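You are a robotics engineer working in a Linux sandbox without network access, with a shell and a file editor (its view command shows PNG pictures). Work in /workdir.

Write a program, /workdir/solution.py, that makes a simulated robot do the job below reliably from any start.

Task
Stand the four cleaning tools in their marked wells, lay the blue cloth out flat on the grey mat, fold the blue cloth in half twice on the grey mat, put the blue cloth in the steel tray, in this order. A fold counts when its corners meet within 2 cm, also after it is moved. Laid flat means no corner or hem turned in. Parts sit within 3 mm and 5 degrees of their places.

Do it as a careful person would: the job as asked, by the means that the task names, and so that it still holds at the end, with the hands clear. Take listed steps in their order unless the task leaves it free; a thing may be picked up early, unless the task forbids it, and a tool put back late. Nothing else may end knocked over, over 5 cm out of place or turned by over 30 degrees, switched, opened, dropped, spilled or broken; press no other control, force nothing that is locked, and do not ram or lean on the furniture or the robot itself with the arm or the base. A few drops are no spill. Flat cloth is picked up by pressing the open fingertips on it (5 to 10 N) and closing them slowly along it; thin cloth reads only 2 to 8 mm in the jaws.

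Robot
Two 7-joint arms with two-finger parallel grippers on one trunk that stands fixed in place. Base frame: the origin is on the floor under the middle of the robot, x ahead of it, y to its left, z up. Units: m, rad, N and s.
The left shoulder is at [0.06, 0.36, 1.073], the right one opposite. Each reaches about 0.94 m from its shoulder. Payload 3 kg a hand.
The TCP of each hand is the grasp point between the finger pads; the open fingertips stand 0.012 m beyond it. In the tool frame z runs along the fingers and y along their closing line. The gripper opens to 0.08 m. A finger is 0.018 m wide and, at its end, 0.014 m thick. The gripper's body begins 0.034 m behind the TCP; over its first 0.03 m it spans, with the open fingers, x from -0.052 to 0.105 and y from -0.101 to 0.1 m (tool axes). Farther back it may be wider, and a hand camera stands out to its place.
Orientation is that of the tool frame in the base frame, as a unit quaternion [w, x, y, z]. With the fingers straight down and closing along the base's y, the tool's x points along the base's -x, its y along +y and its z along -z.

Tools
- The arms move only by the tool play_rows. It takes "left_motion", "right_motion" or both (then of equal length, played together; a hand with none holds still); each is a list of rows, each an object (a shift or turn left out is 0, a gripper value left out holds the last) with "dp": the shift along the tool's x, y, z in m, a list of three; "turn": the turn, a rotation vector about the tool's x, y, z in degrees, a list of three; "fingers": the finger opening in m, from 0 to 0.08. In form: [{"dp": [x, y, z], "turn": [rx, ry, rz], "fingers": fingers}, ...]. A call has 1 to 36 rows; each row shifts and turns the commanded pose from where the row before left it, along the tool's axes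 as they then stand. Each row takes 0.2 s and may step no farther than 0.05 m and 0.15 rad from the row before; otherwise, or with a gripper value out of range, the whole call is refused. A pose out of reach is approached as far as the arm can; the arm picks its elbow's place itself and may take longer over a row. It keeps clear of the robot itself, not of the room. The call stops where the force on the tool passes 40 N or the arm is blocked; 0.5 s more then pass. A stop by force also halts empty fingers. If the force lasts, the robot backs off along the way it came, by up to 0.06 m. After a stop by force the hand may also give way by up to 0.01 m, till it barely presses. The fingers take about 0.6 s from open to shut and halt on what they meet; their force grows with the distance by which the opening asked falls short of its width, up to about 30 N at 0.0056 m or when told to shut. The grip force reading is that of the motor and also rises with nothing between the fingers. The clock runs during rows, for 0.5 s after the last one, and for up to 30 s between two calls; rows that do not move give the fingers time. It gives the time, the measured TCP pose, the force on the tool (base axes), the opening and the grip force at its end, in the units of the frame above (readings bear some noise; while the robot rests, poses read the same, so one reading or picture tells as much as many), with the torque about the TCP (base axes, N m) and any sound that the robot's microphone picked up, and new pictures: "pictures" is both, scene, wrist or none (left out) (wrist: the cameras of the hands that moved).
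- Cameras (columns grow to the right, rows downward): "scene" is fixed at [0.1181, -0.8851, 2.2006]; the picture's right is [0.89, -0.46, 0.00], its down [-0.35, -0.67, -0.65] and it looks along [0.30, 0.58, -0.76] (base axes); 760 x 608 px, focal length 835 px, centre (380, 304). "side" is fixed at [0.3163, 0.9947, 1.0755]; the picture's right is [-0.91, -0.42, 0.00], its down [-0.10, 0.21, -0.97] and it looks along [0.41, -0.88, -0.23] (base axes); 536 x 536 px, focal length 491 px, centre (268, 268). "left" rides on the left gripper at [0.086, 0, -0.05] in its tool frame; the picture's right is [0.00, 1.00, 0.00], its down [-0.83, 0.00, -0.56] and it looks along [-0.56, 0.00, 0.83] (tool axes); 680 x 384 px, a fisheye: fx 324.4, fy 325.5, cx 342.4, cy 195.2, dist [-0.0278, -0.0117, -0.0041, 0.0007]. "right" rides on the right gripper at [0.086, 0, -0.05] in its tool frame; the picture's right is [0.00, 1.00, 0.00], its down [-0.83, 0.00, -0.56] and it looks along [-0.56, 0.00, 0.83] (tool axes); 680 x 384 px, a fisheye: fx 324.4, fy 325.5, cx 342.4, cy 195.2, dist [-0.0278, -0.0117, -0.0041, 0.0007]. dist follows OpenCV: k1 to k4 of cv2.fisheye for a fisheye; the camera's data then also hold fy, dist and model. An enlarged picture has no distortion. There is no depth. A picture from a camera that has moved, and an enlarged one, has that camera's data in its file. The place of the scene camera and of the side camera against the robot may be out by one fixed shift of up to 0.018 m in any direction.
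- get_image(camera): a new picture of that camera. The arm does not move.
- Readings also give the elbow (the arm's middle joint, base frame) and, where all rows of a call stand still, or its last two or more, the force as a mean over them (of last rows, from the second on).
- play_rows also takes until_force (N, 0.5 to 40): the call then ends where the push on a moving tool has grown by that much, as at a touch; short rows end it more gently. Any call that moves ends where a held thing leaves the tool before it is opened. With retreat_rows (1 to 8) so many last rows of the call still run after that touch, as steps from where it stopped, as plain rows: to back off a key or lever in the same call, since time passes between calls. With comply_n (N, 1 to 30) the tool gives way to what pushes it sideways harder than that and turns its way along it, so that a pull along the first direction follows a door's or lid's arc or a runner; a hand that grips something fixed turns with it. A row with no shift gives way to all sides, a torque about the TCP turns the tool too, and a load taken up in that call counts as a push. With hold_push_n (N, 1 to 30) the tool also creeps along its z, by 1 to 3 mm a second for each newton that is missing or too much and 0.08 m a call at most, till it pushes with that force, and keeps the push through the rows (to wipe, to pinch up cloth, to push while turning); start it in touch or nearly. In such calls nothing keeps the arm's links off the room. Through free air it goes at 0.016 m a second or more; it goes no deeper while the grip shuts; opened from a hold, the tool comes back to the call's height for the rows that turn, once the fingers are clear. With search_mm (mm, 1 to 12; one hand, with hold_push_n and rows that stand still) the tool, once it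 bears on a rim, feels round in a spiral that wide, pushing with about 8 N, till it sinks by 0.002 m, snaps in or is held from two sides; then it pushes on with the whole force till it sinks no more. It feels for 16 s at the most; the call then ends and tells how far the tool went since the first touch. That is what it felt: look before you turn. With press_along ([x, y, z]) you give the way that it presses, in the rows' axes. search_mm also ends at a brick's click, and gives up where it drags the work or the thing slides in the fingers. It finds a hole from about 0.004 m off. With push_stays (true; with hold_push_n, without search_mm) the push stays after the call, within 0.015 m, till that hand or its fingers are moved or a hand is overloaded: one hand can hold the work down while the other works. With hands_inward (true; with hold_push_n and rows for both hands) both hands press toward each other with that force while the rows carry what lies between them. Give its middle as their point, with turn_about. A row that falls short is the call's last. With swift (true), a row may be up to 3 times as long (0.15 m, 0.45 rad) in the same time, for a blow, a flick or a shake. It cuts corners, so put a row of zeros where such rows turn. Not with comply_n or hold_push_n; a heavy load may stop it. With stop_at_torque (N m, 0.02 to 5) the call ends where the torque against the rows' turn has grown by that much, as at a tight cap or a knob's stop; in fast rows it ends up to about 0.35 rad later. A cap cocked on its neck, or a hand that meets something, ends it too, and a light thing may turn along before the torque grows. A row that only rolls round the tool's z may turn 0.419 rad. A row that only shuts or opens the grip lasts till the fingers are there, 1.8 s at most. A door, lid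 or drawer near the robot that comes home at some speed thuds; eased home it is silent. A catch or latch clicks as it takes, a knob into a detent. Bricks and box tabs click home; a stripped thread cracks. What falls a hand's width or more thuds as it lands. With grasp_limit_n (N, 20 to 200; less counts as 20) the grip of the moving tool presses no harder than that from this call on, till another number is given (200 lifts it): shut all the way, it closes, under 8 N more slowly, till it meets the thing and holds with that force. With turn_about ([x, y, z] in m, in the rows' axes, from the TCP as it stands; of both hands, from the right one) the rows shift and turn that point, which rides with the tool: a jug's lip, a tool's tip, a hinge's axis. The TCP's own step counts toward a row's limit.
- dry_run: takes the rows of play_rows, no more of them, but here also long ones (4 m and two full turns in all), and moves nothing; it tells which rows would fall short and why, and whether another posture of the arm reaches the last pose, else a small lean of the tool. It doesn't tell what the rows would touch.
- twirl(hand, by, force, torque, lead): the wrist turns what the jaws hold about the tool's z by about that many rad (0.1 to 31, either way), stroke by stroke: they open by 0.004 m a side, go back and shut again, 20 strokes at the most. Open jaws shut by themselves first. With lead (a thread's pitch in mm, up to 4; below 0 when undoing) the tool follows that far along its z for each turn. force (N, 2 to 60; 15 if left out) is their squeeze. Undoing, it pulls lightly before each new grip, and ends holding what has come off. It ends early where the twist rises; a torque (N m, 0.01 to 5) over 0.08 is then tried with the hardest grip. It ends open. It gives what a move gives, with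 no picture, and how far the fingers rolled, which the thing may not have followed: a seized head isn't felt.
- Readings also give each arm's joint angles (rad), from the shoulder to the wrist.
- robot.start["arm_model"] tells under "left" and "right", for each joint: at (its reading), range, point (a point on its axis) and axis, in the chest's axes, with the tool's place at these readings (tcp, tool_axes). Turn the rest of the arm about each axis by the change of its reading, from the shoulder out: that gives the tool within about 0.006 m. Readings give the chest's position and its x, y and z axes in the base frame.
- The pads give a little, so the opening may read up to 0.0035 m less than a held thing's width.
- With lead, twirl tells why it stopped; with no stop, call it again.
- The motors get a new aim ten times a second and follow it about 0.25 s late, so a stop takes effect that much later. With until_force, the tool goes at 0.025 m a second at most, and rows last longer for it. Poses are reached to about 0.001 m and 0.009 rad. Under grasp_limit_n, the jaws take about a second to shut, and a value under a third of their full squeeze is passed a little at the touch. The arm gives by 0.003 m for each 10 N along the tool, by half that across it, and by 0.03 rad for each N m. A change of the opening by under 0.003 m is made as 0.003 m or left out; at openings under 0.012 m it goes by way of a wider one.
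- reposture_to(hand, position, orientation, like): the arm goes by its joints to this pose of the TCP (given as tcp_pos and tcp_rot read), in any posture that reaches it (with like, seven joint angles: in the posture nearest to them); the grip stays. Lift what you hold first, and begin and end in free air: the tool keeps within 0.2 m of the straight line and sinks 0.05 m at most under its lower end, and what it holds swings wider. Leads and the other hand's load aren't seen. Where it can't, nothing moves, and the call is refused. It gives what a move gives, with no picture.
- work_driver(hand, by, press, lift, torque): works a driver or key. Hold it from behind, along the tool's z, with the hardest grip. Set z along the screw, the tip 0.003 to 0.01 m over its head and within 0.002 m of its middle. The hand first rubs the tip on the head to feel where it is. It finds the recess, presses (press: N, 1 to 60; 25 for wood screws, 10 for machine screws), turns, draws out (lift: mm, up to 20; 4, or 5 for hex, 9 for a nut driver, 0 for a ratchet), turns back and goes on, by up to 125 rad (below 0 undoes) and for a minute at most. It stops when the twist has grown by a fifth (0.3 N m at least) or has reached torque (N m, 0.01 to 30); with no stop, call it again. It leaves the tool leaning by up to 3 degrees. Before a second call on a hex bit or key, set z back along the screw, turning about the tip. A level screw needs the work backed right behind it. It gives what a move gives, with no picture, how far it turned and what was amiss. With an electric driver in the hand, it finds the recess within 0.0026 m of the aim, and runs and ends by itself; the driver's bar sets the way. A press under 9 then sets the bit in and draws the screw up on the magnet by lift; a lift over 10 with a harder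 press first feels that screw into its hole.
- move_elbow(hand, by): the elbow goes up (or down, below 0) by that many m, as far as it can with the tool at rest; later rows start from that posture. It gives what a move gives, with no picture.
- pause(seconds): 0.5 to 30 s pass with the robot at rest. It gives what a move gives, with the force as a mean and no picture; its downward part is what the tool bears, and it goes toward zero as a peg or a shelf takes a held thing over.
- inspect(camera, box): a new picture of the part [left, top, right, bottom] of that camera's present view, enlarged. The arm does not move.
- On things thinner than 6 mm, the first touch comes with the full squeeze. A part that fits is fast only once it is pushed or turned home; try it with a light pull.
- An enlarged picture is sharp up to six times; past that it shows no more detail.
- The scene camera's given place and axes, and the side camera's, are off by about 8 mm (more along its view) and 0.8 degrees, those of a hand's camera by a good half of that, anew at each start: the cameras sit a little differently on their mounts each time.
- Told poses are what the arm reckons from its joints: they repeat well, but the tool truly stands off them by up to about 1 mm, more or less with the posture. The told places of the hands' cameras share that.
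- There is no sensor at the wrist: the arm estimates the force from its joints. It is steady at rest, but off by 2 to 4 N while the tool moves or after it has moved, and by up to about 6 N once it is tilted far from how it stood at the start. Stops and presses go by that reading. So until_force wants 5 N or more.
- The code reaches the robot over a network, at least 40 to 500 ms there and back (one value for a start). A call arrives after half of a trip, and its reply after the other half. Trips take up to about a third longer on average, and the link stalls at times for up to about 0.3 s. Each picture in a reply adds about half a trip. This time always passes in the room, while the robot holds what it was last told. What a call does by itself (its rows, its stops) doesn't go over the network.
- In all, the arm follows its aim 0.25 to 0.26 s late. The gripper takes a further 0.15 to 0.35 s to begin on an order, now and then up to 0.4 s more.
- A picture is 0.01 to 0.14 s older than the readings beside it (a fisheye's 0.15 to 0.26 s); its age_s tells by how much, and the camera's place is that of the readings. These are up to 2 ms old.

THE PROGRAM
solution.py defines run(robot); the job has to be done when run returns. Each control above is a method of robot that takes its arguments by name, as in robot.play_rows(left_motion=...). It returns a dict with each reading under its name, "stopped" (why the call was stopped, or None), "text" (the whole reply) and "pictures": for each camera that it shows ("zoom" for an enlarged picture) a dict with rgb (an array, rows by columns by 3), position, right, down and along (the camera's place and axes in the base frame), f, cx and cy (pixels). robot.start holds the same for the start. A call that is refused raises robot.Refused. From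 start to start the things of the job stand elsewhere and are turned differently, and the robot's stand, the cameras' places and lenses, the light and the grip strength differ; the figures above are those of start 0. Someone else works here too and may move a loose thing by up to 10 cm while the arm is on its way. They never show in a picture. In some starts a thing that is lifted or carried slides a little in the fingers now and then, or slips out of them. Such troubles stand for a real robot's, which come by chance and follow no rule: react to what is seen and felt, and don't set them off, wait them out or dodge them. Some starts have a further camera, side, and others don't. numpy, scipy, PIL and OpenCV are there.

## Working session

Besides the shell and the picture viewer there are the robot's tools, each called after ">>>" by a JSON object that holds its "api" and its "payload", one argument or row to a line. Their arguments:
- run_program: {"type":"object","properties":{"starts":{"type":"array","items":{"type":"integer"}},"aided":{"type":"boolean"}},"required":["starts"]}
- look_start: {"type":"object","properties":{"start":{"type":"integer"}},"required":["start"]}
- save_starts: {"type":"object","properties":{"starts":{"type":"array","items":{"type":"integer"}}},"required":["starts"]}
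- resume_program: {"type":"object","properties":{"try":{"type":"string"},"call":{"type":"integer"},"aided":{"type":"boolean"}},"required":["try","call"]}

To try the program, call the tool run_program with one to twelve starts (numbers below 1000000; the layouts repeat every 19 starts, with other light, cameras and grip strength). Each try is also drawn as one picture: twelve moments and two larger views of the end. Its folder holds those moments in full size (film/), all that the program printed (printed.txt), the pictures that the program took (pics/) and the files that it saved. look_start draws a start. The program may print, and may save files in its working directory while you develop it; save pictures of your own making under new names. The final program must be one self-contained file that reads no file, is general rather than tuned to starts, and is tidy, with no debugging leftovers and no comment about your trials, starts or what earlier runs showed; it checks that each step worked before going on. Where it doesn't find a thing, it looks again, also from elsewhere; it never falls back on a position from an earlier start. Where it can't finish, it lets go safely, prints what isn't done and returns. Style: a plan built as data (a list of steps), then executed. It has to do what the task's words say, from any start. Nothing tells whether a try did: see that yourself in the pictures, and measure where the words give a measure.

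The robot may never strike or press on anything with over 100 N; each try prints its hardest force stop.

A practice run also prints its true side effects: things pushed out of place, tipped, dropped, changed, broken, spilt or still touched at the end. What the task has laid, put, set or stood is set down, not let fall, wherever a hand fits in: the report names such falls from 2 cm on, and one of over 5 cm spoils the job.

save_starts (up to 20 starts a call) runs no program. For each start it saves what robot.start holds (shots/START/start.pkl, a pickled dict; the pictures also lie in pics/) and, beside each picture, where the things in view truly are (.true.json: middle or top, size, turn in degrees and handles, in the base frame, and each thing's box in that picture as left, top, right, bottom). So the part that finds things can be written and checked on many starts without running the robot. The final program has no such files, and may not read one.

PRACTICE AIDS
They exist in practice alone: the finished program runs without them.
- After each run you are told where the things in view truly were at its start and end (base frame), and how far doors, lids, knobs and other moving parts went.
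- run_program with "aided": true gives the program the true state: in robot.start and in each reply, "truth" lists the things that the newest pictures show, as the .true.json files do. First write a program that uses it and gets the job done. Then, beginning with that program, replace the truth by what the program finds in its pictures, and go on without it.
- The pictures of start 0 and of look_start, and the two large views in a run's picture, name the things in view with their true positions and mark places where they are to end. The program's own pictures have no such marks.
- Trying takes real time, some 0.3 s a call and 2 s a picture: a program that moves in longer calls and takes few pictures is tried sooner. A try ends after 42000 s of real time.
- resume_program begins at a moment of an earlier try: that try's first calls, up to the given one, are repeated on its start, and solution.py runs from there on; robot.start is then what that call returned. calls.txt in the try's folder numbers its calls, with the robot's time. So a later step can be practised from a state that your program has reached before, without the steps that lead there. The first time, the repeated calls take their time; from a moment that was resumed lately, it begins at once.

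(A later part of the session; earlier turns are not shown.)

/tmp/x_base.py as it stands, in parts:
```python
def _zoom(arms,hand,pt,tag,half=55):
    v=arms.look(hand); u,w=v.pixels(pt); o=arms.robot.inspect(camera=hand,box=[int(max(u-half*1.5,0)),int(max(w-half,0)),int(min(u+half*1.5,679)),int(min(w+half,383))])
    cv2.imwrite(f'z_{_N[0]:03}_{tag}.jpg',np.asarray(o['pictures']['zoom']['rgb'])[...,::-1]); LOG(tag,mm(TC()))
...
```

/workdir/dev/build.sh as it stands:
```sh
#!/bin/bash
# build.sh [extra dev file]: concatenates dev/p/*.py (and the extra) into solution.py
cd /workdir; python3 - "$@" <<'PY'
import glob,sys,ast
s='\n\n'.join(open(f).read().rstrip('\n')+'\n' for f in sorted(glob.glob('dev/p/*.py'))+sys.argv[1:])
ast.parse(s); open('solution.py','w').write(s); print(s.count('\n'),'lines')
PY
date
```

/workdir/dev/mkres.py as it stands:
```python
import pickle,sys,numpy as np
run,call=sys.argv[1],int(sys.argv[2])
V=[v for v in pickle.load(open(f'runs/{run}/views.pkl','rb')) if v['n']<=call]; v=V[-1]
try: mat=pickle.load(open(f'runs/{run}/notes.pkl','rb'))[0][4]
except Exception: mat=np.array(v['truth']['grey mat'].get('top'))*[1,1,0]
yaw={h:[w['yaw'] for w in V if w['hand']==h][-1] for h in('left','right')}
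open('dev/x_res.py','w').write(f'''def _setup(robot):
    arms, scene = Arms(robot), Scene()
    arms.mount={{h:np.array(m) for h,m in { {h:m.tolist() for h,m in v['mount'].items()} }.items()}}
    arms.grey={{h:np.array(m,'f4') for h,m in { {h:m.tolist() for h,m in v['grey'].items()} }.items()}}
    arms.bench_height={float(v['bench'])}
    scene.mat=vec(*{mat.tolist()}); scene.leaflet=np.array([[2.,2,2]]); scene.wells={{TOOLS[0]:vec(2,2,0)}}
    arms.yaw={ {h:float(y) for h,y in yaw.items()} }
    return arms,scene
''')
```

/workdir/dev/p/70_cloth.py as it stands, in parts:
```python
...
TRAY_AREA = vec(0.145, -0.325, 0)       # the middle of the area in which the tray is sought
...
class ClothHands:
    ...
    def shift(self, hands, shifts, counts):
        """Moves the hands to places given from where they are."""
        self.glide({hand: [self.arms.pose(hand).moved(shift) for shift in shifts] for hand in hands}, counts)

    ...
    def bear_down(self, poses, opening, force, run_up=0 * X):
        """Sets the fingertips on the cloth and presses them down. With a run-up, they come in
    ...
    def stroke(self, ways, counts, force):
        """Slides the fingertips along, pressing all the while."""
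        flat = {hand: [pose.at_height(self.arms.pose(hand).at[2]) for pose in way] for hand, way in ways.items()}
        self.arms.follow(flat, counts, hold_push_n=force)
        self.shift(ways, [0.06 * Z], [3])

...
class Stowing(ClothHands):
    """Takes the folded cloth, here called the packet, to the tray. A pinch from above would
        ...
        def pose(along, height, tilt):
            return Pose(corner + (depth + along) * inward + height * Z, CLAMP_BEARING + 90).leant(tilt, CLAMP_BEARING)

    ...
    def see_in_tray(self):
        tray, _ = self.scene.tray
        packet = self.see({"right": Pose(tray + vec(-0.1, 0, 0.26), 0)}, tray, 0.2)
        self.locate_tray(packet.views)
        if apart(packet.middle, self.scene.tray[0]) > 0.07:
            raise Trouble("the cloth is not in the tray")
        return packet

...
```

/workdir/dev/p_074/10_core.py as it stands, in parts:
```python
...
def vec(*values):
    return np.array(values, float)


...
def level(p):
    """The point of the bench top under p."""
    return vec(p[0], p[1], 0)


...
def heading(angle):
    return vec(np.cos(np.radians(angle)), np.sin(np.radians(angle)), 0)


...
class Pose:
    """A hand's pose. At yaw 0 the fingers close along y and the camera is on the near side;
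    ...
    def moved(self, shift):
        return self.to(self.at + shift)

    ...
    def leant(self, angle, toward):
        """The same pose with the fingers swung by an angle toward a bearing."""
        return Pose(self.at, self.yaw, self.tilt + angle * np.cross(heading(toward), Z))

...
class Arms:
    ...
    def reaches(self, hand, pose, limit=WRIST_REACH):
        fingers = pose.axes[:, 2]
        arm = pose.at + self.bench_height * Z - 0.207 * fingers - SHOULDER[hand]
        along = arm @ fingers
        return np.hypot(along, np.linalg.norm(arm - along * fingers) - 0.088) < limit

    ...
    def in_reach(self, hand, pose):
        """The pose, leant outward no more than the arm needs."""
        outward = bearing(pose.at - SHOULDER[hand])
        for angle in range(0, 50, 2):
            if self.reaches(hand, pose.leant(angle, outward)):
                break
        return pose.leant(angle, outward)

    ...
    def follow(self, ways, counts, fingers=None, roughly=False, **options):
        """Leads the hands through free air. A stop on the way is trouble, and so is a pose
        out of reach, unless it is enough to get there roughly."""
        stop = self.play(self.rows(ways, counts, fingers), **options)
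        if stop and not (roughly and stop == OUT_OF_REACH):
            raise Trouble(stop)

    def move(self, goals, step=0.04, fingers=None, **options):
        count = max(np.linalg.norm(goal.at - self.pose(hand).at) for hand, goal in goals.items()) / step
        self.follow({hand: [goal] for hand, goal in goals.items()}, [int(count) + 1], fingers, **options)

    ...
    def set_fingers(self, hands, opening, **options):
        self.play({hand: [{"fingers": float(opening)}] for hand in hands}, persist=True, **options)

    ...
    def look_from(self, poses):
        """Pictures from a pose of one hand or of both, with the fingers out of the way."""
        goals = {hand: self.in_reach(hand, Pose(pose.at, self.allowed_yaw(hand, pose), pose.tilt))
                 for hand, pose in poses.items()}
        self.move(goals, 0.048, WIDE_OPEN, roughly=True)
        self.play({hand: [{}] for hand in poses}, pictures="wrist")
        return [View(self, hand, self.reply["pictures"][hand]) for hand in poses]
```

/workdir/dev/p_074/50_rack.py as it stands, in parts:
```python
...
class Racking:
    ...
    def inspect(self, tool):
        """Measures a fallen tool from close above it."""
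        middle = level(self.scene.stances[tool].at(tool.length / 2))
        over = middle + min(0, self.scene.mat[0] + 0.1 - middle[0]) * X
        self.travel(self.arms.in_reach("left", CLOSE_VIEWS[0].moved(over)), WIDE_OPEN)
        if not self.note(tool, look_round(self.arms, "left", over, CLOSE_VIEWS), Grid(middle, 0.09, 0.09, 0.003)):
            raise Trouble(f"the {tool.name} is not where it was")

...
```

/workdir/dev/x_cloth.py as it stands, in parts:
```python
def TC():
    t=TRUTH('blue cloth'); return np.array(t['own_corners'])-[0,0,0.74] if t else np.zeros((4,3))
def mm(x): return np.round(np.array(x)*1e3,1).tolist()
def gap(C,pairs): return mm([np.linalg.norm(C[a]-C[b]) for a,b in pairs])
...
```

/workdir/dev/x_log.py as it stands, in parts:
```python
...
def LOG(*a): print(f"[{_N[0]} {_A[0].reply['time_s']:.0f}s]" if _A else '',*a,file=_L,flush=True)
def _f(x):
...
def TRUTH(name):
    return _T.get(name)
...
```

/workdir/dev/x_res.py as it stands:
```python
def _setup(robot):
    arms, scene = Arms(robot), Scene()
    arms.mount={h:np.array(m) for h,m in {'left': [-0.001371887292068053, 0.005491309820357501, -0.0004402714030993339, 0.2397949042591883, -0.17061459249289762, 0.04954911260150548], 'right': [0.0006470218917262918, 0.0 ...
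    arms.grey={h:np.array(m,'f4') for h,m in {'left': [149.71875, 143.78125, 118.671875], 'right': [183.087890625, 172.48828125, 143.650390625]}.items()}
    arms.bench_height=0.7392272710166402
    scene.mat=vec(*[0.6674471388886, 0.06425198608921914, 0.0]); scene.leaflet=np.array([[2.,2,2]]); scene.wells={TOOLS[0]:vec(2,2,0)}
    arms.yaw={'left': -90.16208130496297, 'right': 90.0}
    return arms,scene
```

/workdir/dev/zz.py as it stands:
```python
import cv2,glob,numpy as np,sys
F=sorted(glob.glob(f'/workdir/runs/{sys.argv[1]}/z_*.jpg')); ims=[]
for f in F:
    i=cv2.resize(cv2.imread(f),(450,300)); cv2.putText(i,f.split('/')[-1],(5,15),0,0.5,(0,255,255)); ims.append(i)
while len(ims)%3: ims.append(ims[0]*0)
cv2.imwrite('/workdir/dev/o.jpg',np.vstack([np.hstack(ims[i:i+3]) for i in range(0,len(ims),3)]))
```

View /workdir/dev/o.jpg

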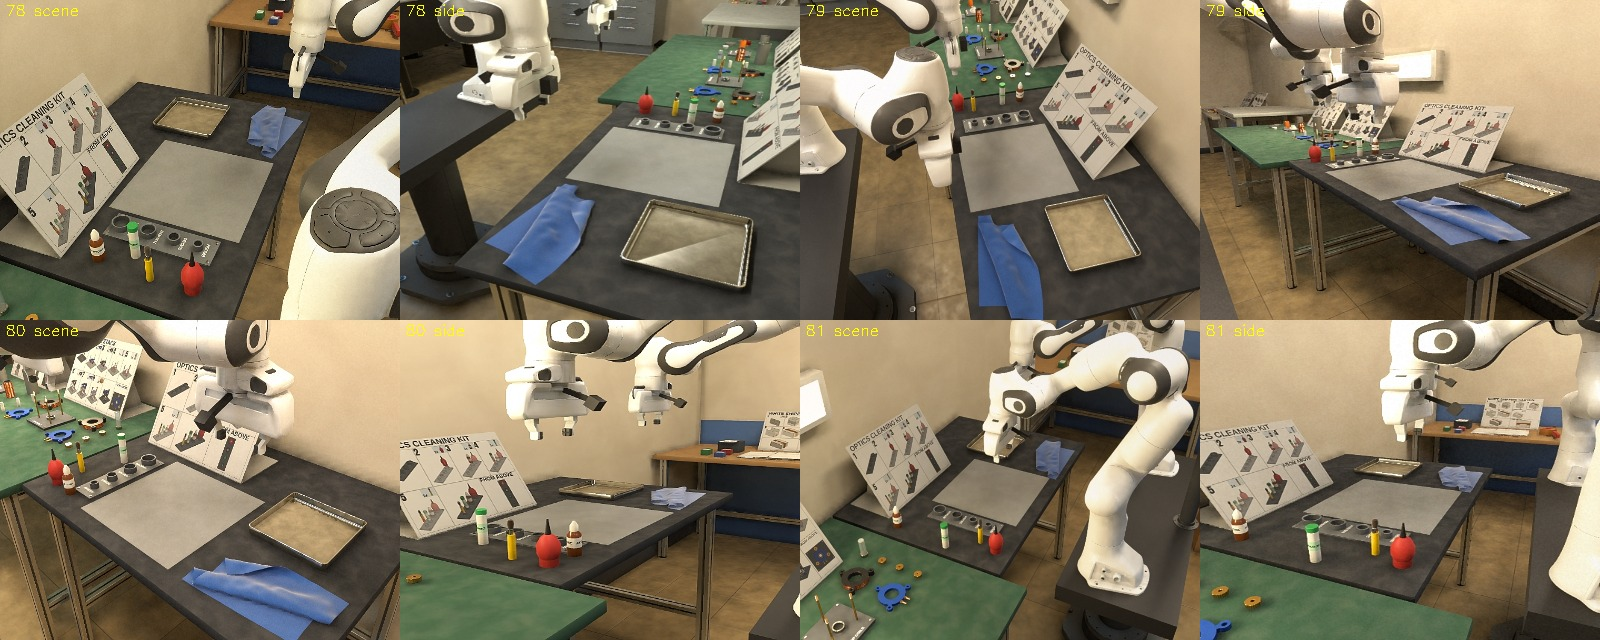

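```bash
cd /workdir && grep -n "find_tray" runs/075_start78/log.txt; python3 dev/mkres.py 075_start78 187 && cat > /tmp/x_t.py <<'E'
def _proj(pic,p):
    d=p-np.array(pic['position']); return np.array([pic['cx']+pic['f']*(d@pic['right'])/(d@pic['along']),pic['cy']+pic['f']*(d@pic['down'])/(d@pic['along'])]),pic['f']/(d@pic['along'])
_PIC={}
def _shot(arms,pt,tag,cams=('side','scene'),half=0.13):
    for c in cams:
        if c not in _PIC: _PIC[c]=arms.robot.get_image(camera=c)['pictures'][c]
        (u,w),k=_proj(_PIC[c],pt+0.74*Z); h=half*k; H,W=_PIC[c]['rgb'].shape[:2]
        o=arms.robot.inspect(camera=c,box=[int(max(u-h*1.5,0)),int(max(w-h,0)),int(min(u+h*1.5,W-1)),int(min(w+h,H-1))])
        cv2.imwrite(f'z_{_N[0]:03}_{tag}_{c}.jpg',np.asarray(o['pictures']['zoom']['rgb'])[...,::-1])
    t=TRUTH('blue cloth'); C=TC(); LOG(tag,'centre',t['centre'],'top',t['top_z'],'open',t['lies_open'],'gap',max(gap(C,itertools.combinations(range(4),2))),mm(C))
def _way(arms,tray,turn,hanging,path,offset=0.117):
    back = heading(turn - 45); end = tray + (offset - hanging) * back
    way = [Pose(end + along * back + height * Z, turn + 45 + veer).leant(tilt, turn - 45 + veer) for along, height, tilt, veer in path]
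    nearer = next((shift for shift in np.arange(0, 0.022, 0.002) if arms.reaches("right", way[1].moved(-shift * X))), 0.022) * X
    way = [pose.moved(-nearer) for pose in way]; LOG('nearer',nearer)
    return way[:2] + [arms.in_reach("right", pose) for pose in way[2:]],nearer,back
def _release(arms,st,nearer,back):
    arms.set_fingers(["right"], 0.03); sweep = 0.5 * nearer - 0.025 * back
    st.shift(["right"], [0.006 * Z, 0.008 * Z + sweep, 0.03 * Z + 1.3 * sweep, 0.06 * Z + 1.3 * sweep], [1, 4, 2, 1])
E
cat > /tmp/x_w.py <<'E'
def _run(robot):
    arms,scene=_setup(robot); st=Stowing(arms,scene); arms.yaw['right']=168.
    tray,turn,hanging=scene.mat+TRAY_AREA+vec(0.002,0.002,0),0,0.1753; scene.tray=tray,turn
    path = ((hanging - 0.035, hanging + 0.045, 65, 22), (hanging - 0.004, hanging + 0.004, 65, 22),
                (hanging - 0.03, hanging - 0.024, 55, 15), (0.06, 0.072, 33, 5), (0.025, 0.042, 22, 0), (0, 0.028, 14, 0))
    way,nearer,back=_way(arms,tray,turn,hanging,path)
    for k,(p,n) in enumerate(zip(way,[10, 4, 2, 6, 3, 3])):
        arms.follow({'right':[p]},[n],persist=True)
        if k in (1,2,3,5): _shot(arms,tray+(0.09 if k<3 else 0.03)*Z,f'w{k}')
    _release(arms,st,nearer,back); st.see_in_tray(); _shot(arms,tray+0.02*Z,'end')
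E
dev/build.sh dev/x_log.py dev/x_cloth.py dev/x_res.py /tmp/x_t.py /tmp/x_w.py
```

```text
36:[181 347s] find_tray ((V181), [ 0.8636 -0.2593  0.    ]) -> ([ 0.8656 -0.2613  0.    ], 0) 
42:[194 382s] find_tray ((V194), [ 0.8636 -0.2593  0.    ]) -> ([ 0.8636 -0.2593  0.    ], 0) 
1840 lines
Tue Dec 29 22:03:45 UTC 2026
```

>>> {"api": "resume_program", "payload": {
  "try": "075_start78",
  "call": 187,
  "aided": true
}}

```text
start 78: the program ran to its end; ended at 387 s after 23 calls; force stops 0; side effects: none; picture: runs/077_start78/film.png
truly, at the start (base frame, m): dust blower middle [0.591, 0.404, 0.797], turned 59.0 degrees; dropper bottle middle [0.826, 0.402, 0.785], turned -64.0 degrees; swab tube middle [0.75, 0.365, 0.789], turned -91.0 degrees; lens brush middle [0.688, 0.413, 0.791], turned -91.0 degrees; blue cloth middle [0.591, -0.299, 0.746], its own corners [[0.503, -0.394, 0.741], [0.647, -0.462, 0.741], [0.598, -0.218, 0.75], [0.55, -0.134, 0.741]], 50% lying open; grey mat top [0.718, 0.065, 0.742], turned -90.0 degrees; steel tray top [0.863, -0.26, 0.744], turned -90.0 degrees; steel tray middle [0.863, -0.26, 0.752], turned -90.0 degrees
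truly, at the end (base frame, m): dust blower middle [0.825, 0.295, 0.803], turned 58.0 degrees; dropper bottle middle [0.752, 0.295, 0.791], turned -33.0 degrees; swab tube middle [0.684, 0.295, 0.795], turned -76.0 degrees; lens brush middle [0.622, 0.296, 0.798], turned -45.0 degrees; blue cloth middle [0.861, -0.254, 0.752], its own corners [[0.799, -0.188, 0.752], [0.802, -0.189, 0.753], [0.799, -0.191, 0.754], [0.796, -0.202, 0.751]], 24% lying open; grey mat top [0.718, 0.065, 0.742], turned -90.0 degrees; steel tray top [0.863, -0.26, 0.744], turned -90.0 degrees; steel tray middle [0.863, -0.26, 0.752], turned -90.0 degrees; thumb nut middle [0.718, 0.598, 0.746], turned 90.0 degrees; thumb nut middle [0.788, 0.598, 0.746], turned 90.0 degrees
END gap 14.5
```

```bash
cd /workdir && cat runs/077_start78/log.txt | cut -c1-250; python3 dev/zz.py 077_start78
```

```text
[0 365s] nearer [0. 0. 0.]
[6 371s] w1 centre [0.976, -0.347, 0.861] top 0.927 open 0.13 gap 6.2 [[930.0, -333.0, 184.0], [931.0, -332.0, 185.0], [930.0, -331.0, 186.0], [929.0, -337.0, 187.0]]
[9 372s] w2 centre [0.952, -0.329, 0.828] top 0.902 open 0.12 gap 7.3 [[914.0, -313.0, 159.0], [915.0, -312.0, 159.0], [913.0, -311.0, 161.0], [912.0, -318.0, 162.0]]
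[12 374s] w3 centre [0.908, -0.296, 0.776] top 0.827 open 0.21 gap 7.9 [[859.0, -252.0, 85.0], [860.0, -251.0, 85.0], [860.0, -251.0, 87.0], [857.0, -258.0, 87.0]]
[16 377s] w5 centre [0.862, -0.255, 0.754] top 0.788 open 0.21 gap 7.0 [[821.0, -213.0, 46.0], [822.0, -213.0, 46.0], [822.0, -213.0, 48.0], [819.0, -219.0, 46.0]]
[21 385s] find_cloth (V21) O(mid [ 0.874  -0.2609] turn -4.5 size [160.3, 137.4] area 0.245 whole True) | true corners to rim [-2.8, -0.4, -1.0, -2.5] sides [3.3, 3.7, 11.8, 14.4] diag [3.6, 14.5] z [12.0, 13.0, 14.0, 11.0]
[21 385s] NOTE (packet) | true [[799.0, -188.0, 12.0], [802.0, -189.0, 13.0], [799.0, -191.0, 14.0], [796.0, -202.0, 11.0]]
[21 385s] find_tray ((V21), [ 0.8636 -0.2593  0.    ]) -> ([ 0.8636 -0.2593  0.    ], 0) 
[23 385s] end centre [0.861, -0.254, 0.752] top 0.785 open 0.24 gap 14.5 [[799.0, -188.0, 12.0], [802.0, -189.0, 13.0], [799.0, -191.0, 14.0], [796.0, -202.0, 11.0]]
[23 385s] PRINT END gap 14.5
```

View /workdir/dev/o.jpg

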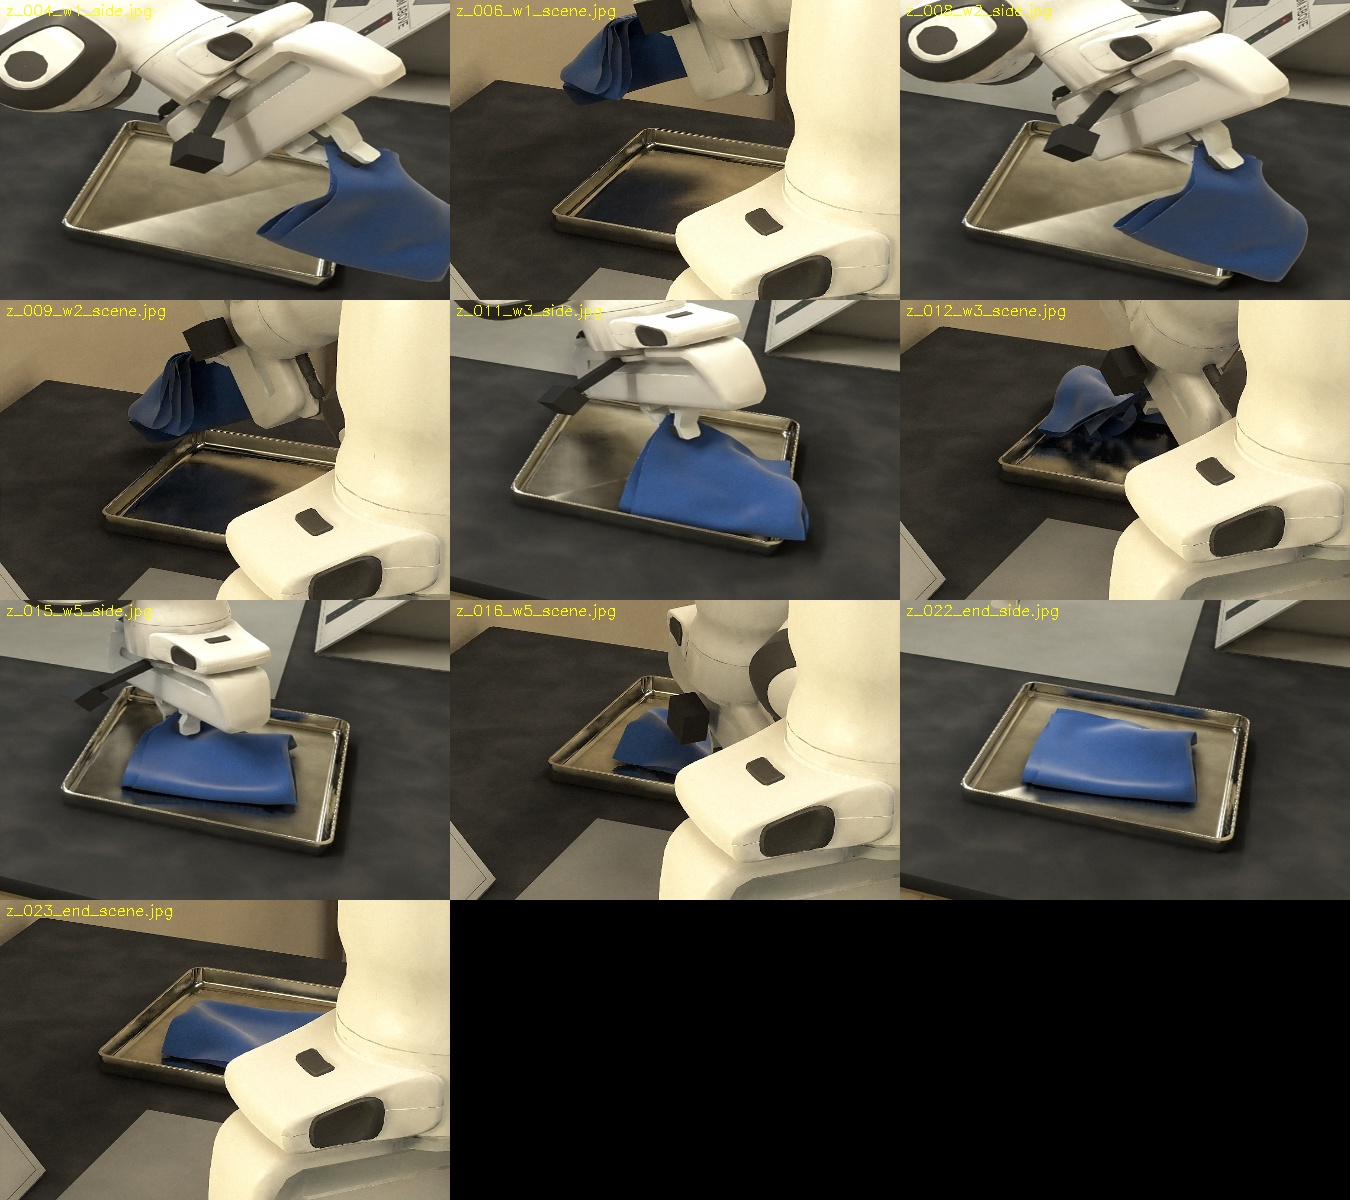

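```bash
cd /workdir && python3 - <<'E'
import cv2,numpy as np
F=['z_022_end_side','z_023_end_scene','z_015_w5_side','z_011_w3_side']
ims=[cv2.resize(cv2.imread(f'runs/077_start78/{f}.jpg'),(750,500)) for f in F]
cv2.imwrite('dev/o.jpg',np.vstack([np.hstack(ims[i:i+2]) for i in (0,2)]),[1,90])
E
```

```text
(no output)
```

View /workdir/dev/o.jpg

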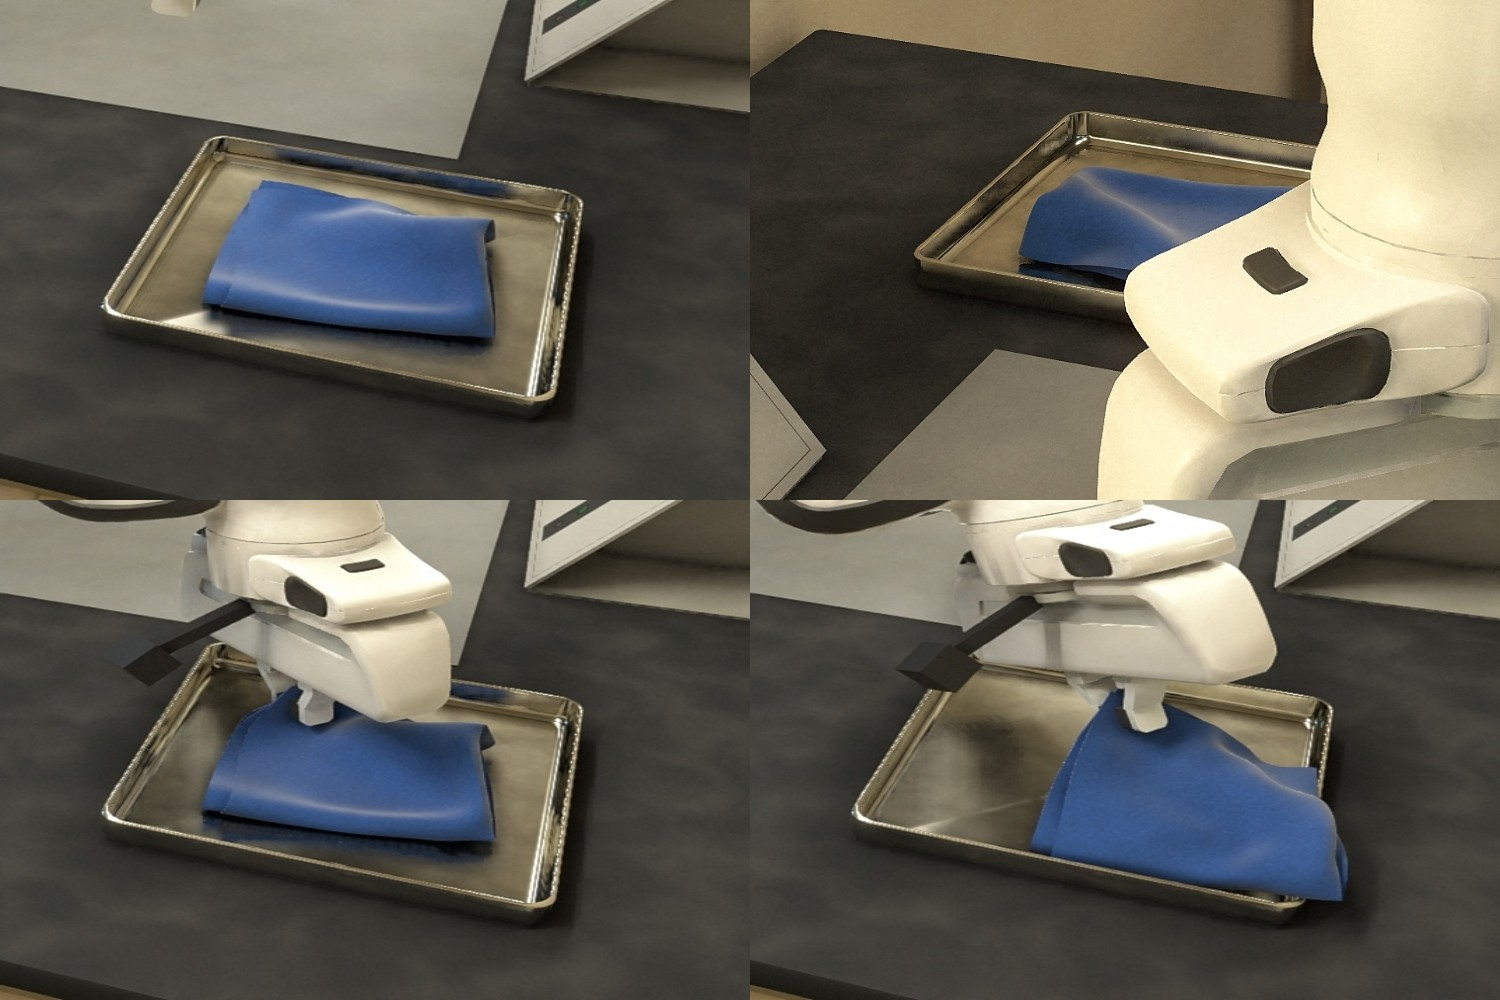

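```bash
cd /workdir && cat > /tmp/x_w.py <<'E'
def _run(robot):
    arms,scene=_setup(robot); st=Stowing(arms,scene); arms.yaw['right']=168.
    tray,turn,hanging=scene.mat+TRAY_AREA+vec(0.002,-0.002,0),0,0.1753; scene.tray=tray,turn
    path = ((hanging - 0.035, hanging + 0.045, 65, 22), (hanging - 0.004, hanging + 0.004, 65, 22),
                (hanging - 0.03, hanging - 0.024, 55, 15), (0.06, 0.072, 33, 5), (0.025, 0.042, 22, 0), (0, 0.028, 14, 0))
    way,nearer,back=_way(arms,tray,turn,hanging,path)
    arms.follow({'right':way},[10, 4, 2, 6, 3, 3],persist=True); c=('side',)
    _shot(arms,tray+0.02*Z,'laid',c)
    st.shift(['right'],[0.02*Y,-0.02*Y,0.02*Y,-0.02*Y,0*Y],[2,3,3,3,2]); _shot(arms,tray+0.02*Z,'wigY',c)
    st.shift(['right'],[0.02*X,-0.02*X,0.02*X,-0.02*X,0*Y],[2,3,3,3,2]); _shot(arms,tray+0.02*Z,'wigX',c)
    st.shift(['right'],[0.02*Y,-0.02*Y,0.02*Y,-0.02*Y,0.02*Y,-0.02*Y,0*Y],[1]*7); _shot(arms,tray+0.02*Z,'fastY',c)
    st.shift(['right'],[0.04*Z,0*Z,0.04*Z,0*Z],[1]*4); _shot(arms,tray+0.02*Z,'updown',c)
    _release(arms,st,nearer,back); st.see_in_tray(); _shot(arms,tray+0.02*Z,'end')
E
dev/build.sh dev/x_log.py dev/x_cloth.py dev/x_res.py /tmp/x_t.py /tmp/x_w.py
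```

```text
1843 lines
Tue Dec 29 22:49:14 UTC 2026
```

>>> {"api": "resume_program", "payload": {
  "try": "075_start78",
  "call": 187,
  "aided": true
}}

```text
start 78: the program ran to its end; ended at 394 s after 20 calls; force stops 0; side effects: none; picture: runs/078_start78/film.png
truly, at the start (base frame, m): dust blower middle [0.591, 0.404, 0.797], turned 59.0 degrees; dropper bottle middle [0.826, 0.402, 0.785], turned -64.0 degrees; swab tube middle [0.75, 0.365, 0.789], turned -91.0 degrees; lens brush middle [0.688, 0.413, 0.791], turned -91.0 degrees; blue cloth middle [0.591, -0.299, 0.746], its own corners [[0.503, -0.394, 0.741], [0.647, -0.462, 0.741], [0.598, -0.218, 0.75], [0.55, -0.134, 0.741]], 50% lying open; grey mat top [0.718, 0.065, 0.742], turned -90.0 degrees; steel tray top [0.863, -0.26, 0.744], turned -90.0 degrees; steel tray middle [0.863, -0.26, 0.752], turned -90.0 degrees
truly, at the end (base frame, m): dust blower middle [0.825, 0.295, 0.803], turned 58.0 degrees; dropper bottle middle [0.752, 0.295, 0.791], turned -33.0 degrees; swab tube middle [0.684, 0.295, 0.795], turned -76.0 degrees; lens brush middle [0.622, 0.296, 0.798], turned -45.0 degrees; blue cloth middle [0.854, -0.247, 0.75], its own corners [[0.787, -0.185, 0.749], [0.793, -0.19, 0.75], [0.792, -0.191, 0.752], [0.79, -0.203, 0.75]], 24% lying open; grey mat top [0.718, 0.065, 0.742], turned -90.0 degrees; steel tray top [0.863, -0.26, 0.744], turned -90.0 degrees; steel tray middle [0.863, -0.26, 0.752], turned -90.0 degrees; thumb nut middle [0.718, 0.598, 0.746], turned 90.0 degrees; thumb nut middle [0.788, 0.598, 0.746], turned 90.0 degrees
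END gap 18.3
```

```bash
cd /workdir && R=$(ls runs | tail -1); cat runs/$R/log.txt | cut -c1-220; python3 dev/zz.py $R
```

```text
[0 365s] nearer [0. 0. 0.]
[4 373s] laid centre [0.861, -0.258, 0.753] top 0.787 open 0.22 gap 8.3 [[820.0, -217.0, 45.0], [821.0, -216.0, 45.0], [821.0, -216.0, 47.0], [817.0, -223.0, 45.0]]
[6 377s] wigY centre [0.857, -0.256, 0.753] top 0.788 open 0.21 gap 7.7 [[819.0, -217.0, 42.0], [820.0, -216.0, 42.0], [820.0, -216.0, 44.0], [817.0, -223.0, 43.0]]
[8 380s] wigX centre [0.854, -0.253, 0.754] top 0.786 open 0.2 gap 7.9 [[819.0, -217.0, 42.0], [820.0, -216.0, 42.0], [820.0, -216.0, 44.0], [817.0, -223.0, 42.0]]
[10 382s] fastY centre [0.859, -0.253, 0.754] top 0.787 open 0.21 gap 7.7 [[819.0, -217.0, 42.0], [820.0, -216.0, 42.0], [820.0, -216.0, 44.0], [817.0, -223.0, 43.0]]
[12 385s] updown centre [0.856, -0.25, 0.752] top 0.784 open 0.21 gap 7.5 [[819.0, -217.0, 42.0], [820.0, -217.0, 42.0], [820.0, -217.0, 44.0], [816.0, -223.0, 42.0]]
[17 393s] find_cloth (V17) O(mid [ 0.8664 -0.2513] turn 0.0 size [155.2, 143.2] area 0.246 whole True) | true corners to rim [-2.7, 3.4, 2.9, -0.4] sides [7.9, 2.4, 12.3, 18.3] diag [8.4, 13.3] z [9.0, 10.0, 12.0, 10.0]
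[17 393s] NOTE (packet) | true [[787.0, -185.0, 9.0], [793.0, -190.0, 10.0], [792.0, -191.0, 12.0], [790.0, -203.0, 10.0]]
[17 393s] find_tray ((V17), [ 0.8636 -0.2593  0.    ]) -> ([ 0.8636 -0.2593  0.    ], 0) 
[20 393s] end centre [0.854, -0.247, 0.75] top 0.777 open 0.24 gap 18.3 [[787.0, -185.0, 9.0], [793.0, -190.0, 10.0], [792.0, -191.0, 12.0], [790.0, -203.0, 10.0]]
[20 393s] PRINT END gap 18.3
```

View /workdir/dev/o.jpg

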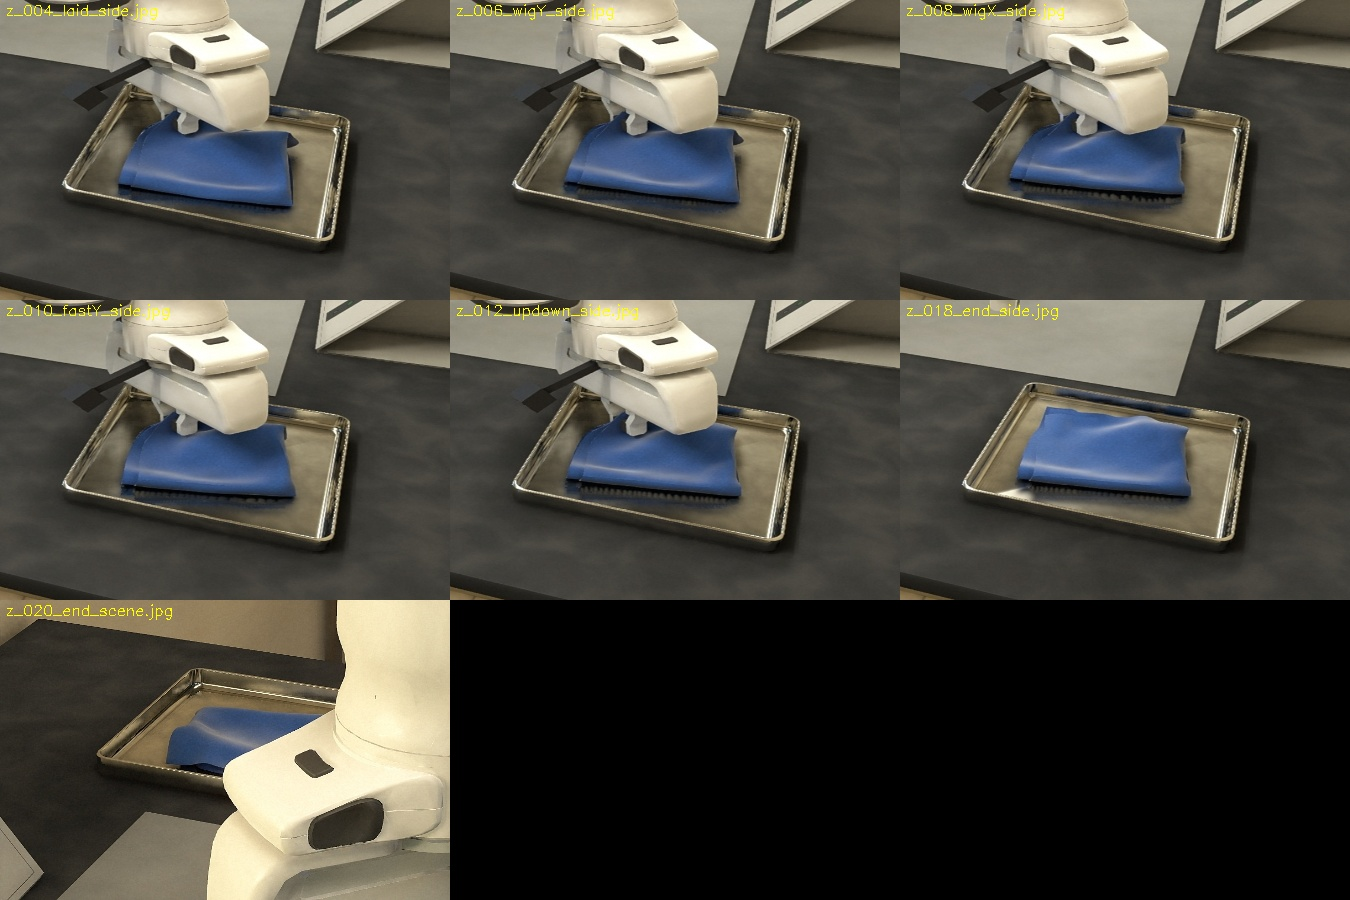

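```bash
cd /workdir && cat > /tmp/x_w.py <<'E'
def _run(robot):
    arms,scene=_setup(robot); st=Stowing(arms,scene); arms.yaw['right']=168.
    tray,turn,hanging=scene.mat+TRAY_AREA+vec(0.002,-0.002,0),0,0.1753; scene.tray=tray,turn
    path = ((hanging - 0.035, hanging + 0.045, 65, 22), (hanging - 0.004, hanging + 0.004, 65, 22),
                (hanging - 0.03, hanging - 0.024, 55, 15), (0.06, 0.072, 33, 5), (0.025, 0.042, 22, 0), (0, 0.028, 14, 0))
    way,nearer,back=_way(arms,tray,turn,hanging,path)
    arms.follow({'right':way},[10, 4, 2, 6, 3, 3],persist=True); c=('side',)
    _release(arms,st,nearer,back); p=st.see_in_tray(); _shot(arms,tray+0.02*Z,'laid',c)
    start=arms.in_reach("right", Pose(level(p.middle), 0)); LOG(_f(start))
    st.bear_down({"right": start}, 0.05, 5); _shot(arms,tray+0.02*Z,'pressed',c)
    st.shift(['right'],[0.06*Z],[3]); p=st.see_in_tray(); _shot(arms,tray+0.02*Z,'lifted',c)
    start=arms.in_reach("right", Pose(level(p.middle), 0))
    st.bear_down({"right": start}, 0.05, 5); st.stroke({"right":[start.moved(-0.02*X)]},[8],5)
    p=st.see_in_tray(); _shot(arms,tray+0.02*Z,'stroked')
E
dev/build.sh dev/x_log.py dev/x_cloth.py dev/x_res.py /tmp/x_t.py /tmp/x_w.py
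```

```text
1844 lines
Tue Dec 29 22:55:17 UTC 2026
```

>>> {"api": "resume_program", "payload": {
  "try": "075_start78",
  "call": 187,
  "aided": true
}}

```text
start 78: the program ran to its end; ended at 407 s after 29 calls; force stops 0; side effects: none; picture: runs/079_start78/film.png
truly, at the start (base frame, m): dust blower middle [0.591, 0.404, 0.797], turned 59.0 degrees; dropper bottle middle [0.826, 0.402, 0.785], turned -64.0 degrees; swab tube middle [0.75, 0.365, 0.789], turned -91.0 degrees; lens brush middle [0.688, 0.413, 0.791], turned -91.0 degrees; blue cloth middle [0.591, -0.299, 0.746], its own corners [[0.503, -0.394, 0.741], [0.647, -0.462, 0.741], [0.598, -0.218, 0.75], [0.55, -0.134, 0.741]], 50% lying open; grey mat top [0.718, 0.065, 0.742], turned -90.0 degrees; steel tray top [0.863, -0.26, 0.744], turned -90.0 degrees; steel tray middle [0.863, -0.26, 0.752], turned -90.0 degrees
truly, at the end (base frame, m): dust blower middle [0.825, 0.295, 0.803], turned 58.0 degrees; dropper bottle middle [0.752, 0.295, 0.791], turned -33.0 degrees; swab tube middle [0.684, 0.295, 0.795], turned -76.0 degrees; lens brush middle [0.622, 0.296, 0.798], turned -45.0 degrees; blue cloth middle [0.856, -0.258, 0.749], its own corners [[0.802, -0.19, 0.746], [0.807, -0.189, 0.746], [0.795, -0.194, 0.748], [0.777, -0.212, 0.745]], 25% lying open; grey mat top [0.718, 0.065, 0.742], turned -90.0 degrees; steel tray top [0.863, -0.26, 0.744], turned -90.0 degrees; steel tray middle [0.863, -0.26, 0.752], turned -90.0 degrees; thumb nut middle [0.718, 0.598, 0.746], turned 90.0 degrees; thumb nut middle [0.788, 0.598, 0.746], turned 90.0 degrees
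END gap 37.8
```

```bash
cd /workdir && R=$(ls runs | tail -1); grep -v "NOTE\|find_" runs/$R/log.txt | cut -c1-220; python3 dev/zz.py $R
```

```text
[0 365s] nearer [0. 0. 0.]
[9 381s] laid centre [0.86, -0.258, 0.751] top 0.784 open 0.24 gap 13.6 [[799.0, -190.0, 5.0], [803.0, -191.0, 6.0], [800.0, -193.0, 7.0], [797.0, -203.0, 8.0]]
[9 381s] P([ 0.8741 -0.2658  0.    ] y0 t[  1.4 -11.9])
[13 388s] pressed centre [0.861, -0.258, 0.749] top 0.781 open 0.24 gap 20.0 [[802.0, -190.0, 6.0], [806.0, -190.0, 7.0], [801.0, -193.0, 8.0], [794.0, -206.0, 6.0]]
[18 392s] lifted centre [0.861, -0.258, 0.749] top 0.778 open 0.25 gap 21.4 [[802.0, -190.0, 6.0], [806.0, -190.0, 6.0], [800.0, -193.0, 8.0], [793.0, -207.0, 6.0]]
[29 405s] stroked centre [0.856, -0.258, 0.749] top 0.778 open 0.25 gap 37.8 [[802.0, -190.0, 6.0], [807.0, -189.0, 6.0], [795.0, -194.0, 8.0], [777.0, -212.0, 5.0]]
[29 405s] PRINT END gap 37.8
```

View /workdir/dev/o.jpg

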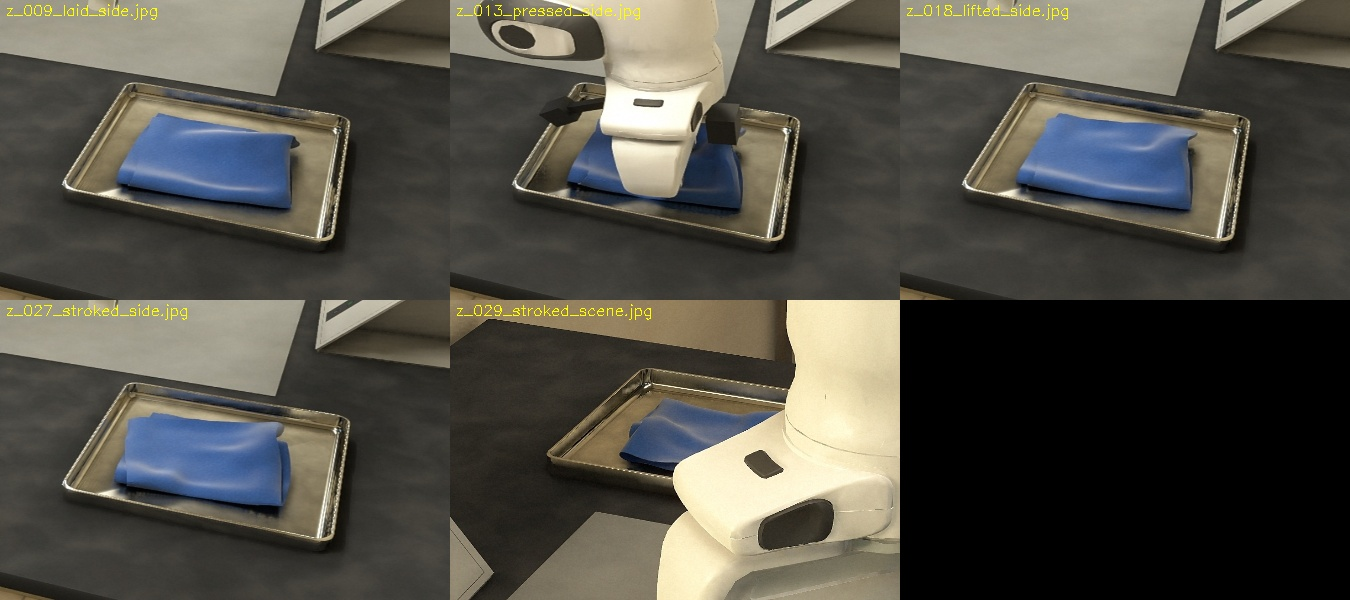

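```bash
cd /workdir && cat > /tmp/x_w.py <<'E'
def _run(robot):
    arms,scene=_setup(robot); st=Stowing(arms,scene); arms.yaw['right']=168.
    arms.move({'left':Pose(vec(0.3,0.5,0.4),0)})
    tray,turn,hanging=scene.mat+TRAY_AREA+vec(0.002,-0.002,0),0,0.1753; scene.tray=tray,turn
    _shot(arms,level(arms.pose('right').at)+0.16*Z,'hang',half=0.15)
    path = ((hanging - 0.035, hanging + 0.045, 65, 22), (hanging - 0.004, hanging + 0.004, 65, 22),
                (hanging - 0.03, hanging - 0.024, 55, 15), (0.06, 0.072, 33, 5), (0.025, 0.042, 22, 0), (0, 0.028, 14, 0))
    way,nearer,back=_way(arms,tray,turn,hanging,path)
    arms.follow({'right':way},[10, 4, 2, 6, 3, 3],persist=True); c=('side',)
    _release(arms,st,nearer,back); p=st.see_in_tray(); _shot(arms,tray+0.02*Z,'laid',half=0.08)
    arms.look_from({'right':Pose(tray+vec(0.03,0.06,0.14),-90)}); _zoom(arms,'right',tray+vec(0.05,0.05,0.01),'fromleft',90)
    arms.look_from({'right':Pose(tray+vec(-0.03,0.0,0.16),170).leant(25,0)}); _zoom(arms,'right',tray+vec(0.05,0.0,0.01),'fromfar',110)
E
dev/build.sh dev/x_log.py dev/x_cloth.py dev/x_res.py /tmp/x_base.py /tmp/x_t.py /tmp/x_w.py
```

```text
1859 lines
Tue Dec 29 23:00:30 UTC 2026
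```

>>> {"api": "resume_program", "payload": {
  "try": "075_start78",
  "call": 187,
  "aided": true
}}

```text
start 78: the program ran to its end; ended at 401 s after 22 calls; force stops 0; side effects: none; picture: runs/080_start78/film.png
truly, at the start (base frame, m): dust blower middle [0.591, 0.404, 0.797], turned 59.0 degrees; dropper bottle middle [0.826, 0.402, 0.785], turned -64.0 degrees; swab tube middle [0.75, 0.365, 0.789], turned -91.0 degrees; lens brush middle [0.688, 0.413, 0.791], turned -91.0 degrees; blue cloth middle [0.591, -0.299, 0.746], its own corners [[0.503, -0.394, 0.741], [0.647, -0.462, 0.741], [0.598, -0.218, 0.75], [0.55, -0.134, 0.741]], 50% lying open; grey mat top [0.718, 0.065, 0.742], turned -90.0 degrees; steel tray top [0.863, -0.26, 0.744], turned -90.0 degrees; steel tray middle [0.863, -0.26, 0.752], turned -90.0 degrees
truly, at the end (base frame, m): dust blower middle [0.825, 0.295, 0.803], turned 58.0 degrees; dropper bottle middle [0.752, 0.295, 0.791], turned -33.0 degrees; swab tube middle [0.684, 0.295, 0.795], turned -76.0 degrees; lens brush middle [0.622, 0.296, 0.798], turned -45.0 degrees; blue cloth middle [0.86, -0.259, 0.751], its own corners [[0.799, -0.192, 0.746], [0.802, -0.193, 0.748], [0.799, -0.194, 0.75], [0.796, -0.205, 0.749]], 24% lying open; grey mat top [0.718, 0.065, 0.742], turned -90.0 degrees; steel tray top [0.863, -0.26, 0.744], turned -90.0 degrees; steel tray middle [0.863, -0.26, 0.752], turned -90.0 degrees
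END gap 13.7
```

```bash
cd /workdir && R=$(ls runs | tail -1); grep -v "NOTE\|find_" runs/$R/log.txt | cut -c1-220; cat > dev/zb.py <<'E'
import cv2,glob,numpy as np,sys
F=sorted(glob.glob(f'/workdir/runs/{sys.argv[1]}/z_*.jpg')); ims=[]
for f in F:
    i=cv2.resize(cv2.imread(f),(690,460)); i=(255*(i/255.)**0.75).astype(np.uint8); cv2.putText(i,f.split('/')[-1],(5,15),0,0.5,(0,255,255)); ims.append(i)
while len(ims)%2: ims.append(ims[0]*0)
cv2.imwrite('/workdir/dev/o.jpg',np.vstack([np.hstack(ims[i:i+2]) for i in range(0,len(ims),2)]))
E
python3 dev/zb.py $R
```

```text
[5 368s] hang centre [0.649, -0.332, 0.899] top 0.969 open 0.13 gap 7.1 [[642.0, -377.0, 225.0], [640.0, -377.0, 226.0], [639.0, -379.0, 228.0], [646.0, -378.0, 229.0]]
[5 368s] nearer [0. 0. 0.]
[14 385s] laid centre [0.86, -0.259, 0.751] top 0.784 open 0.24 gap 13.7 [[799.0, -192.0, 6.0], [802.0, -193.0, 8.0], [799.0, -194.0, 10.0], [796.0, -205.0, 9.0]]
[18 392s] fromleft [[799.0, -192.0, 6.0], [802.0, -193.0, 8.0], [799.0, -194.0, 10.0], [796.0, -205.0, 9.0]]
[22 401s] fromfar [[799.0, -192.0, 6.0], [802.0, -193.0, 8.0], [799.0, -194.0, 10.0], [796.0, -205.0, 9.0]]
[22 401s] PRINT END gap 13.7
```

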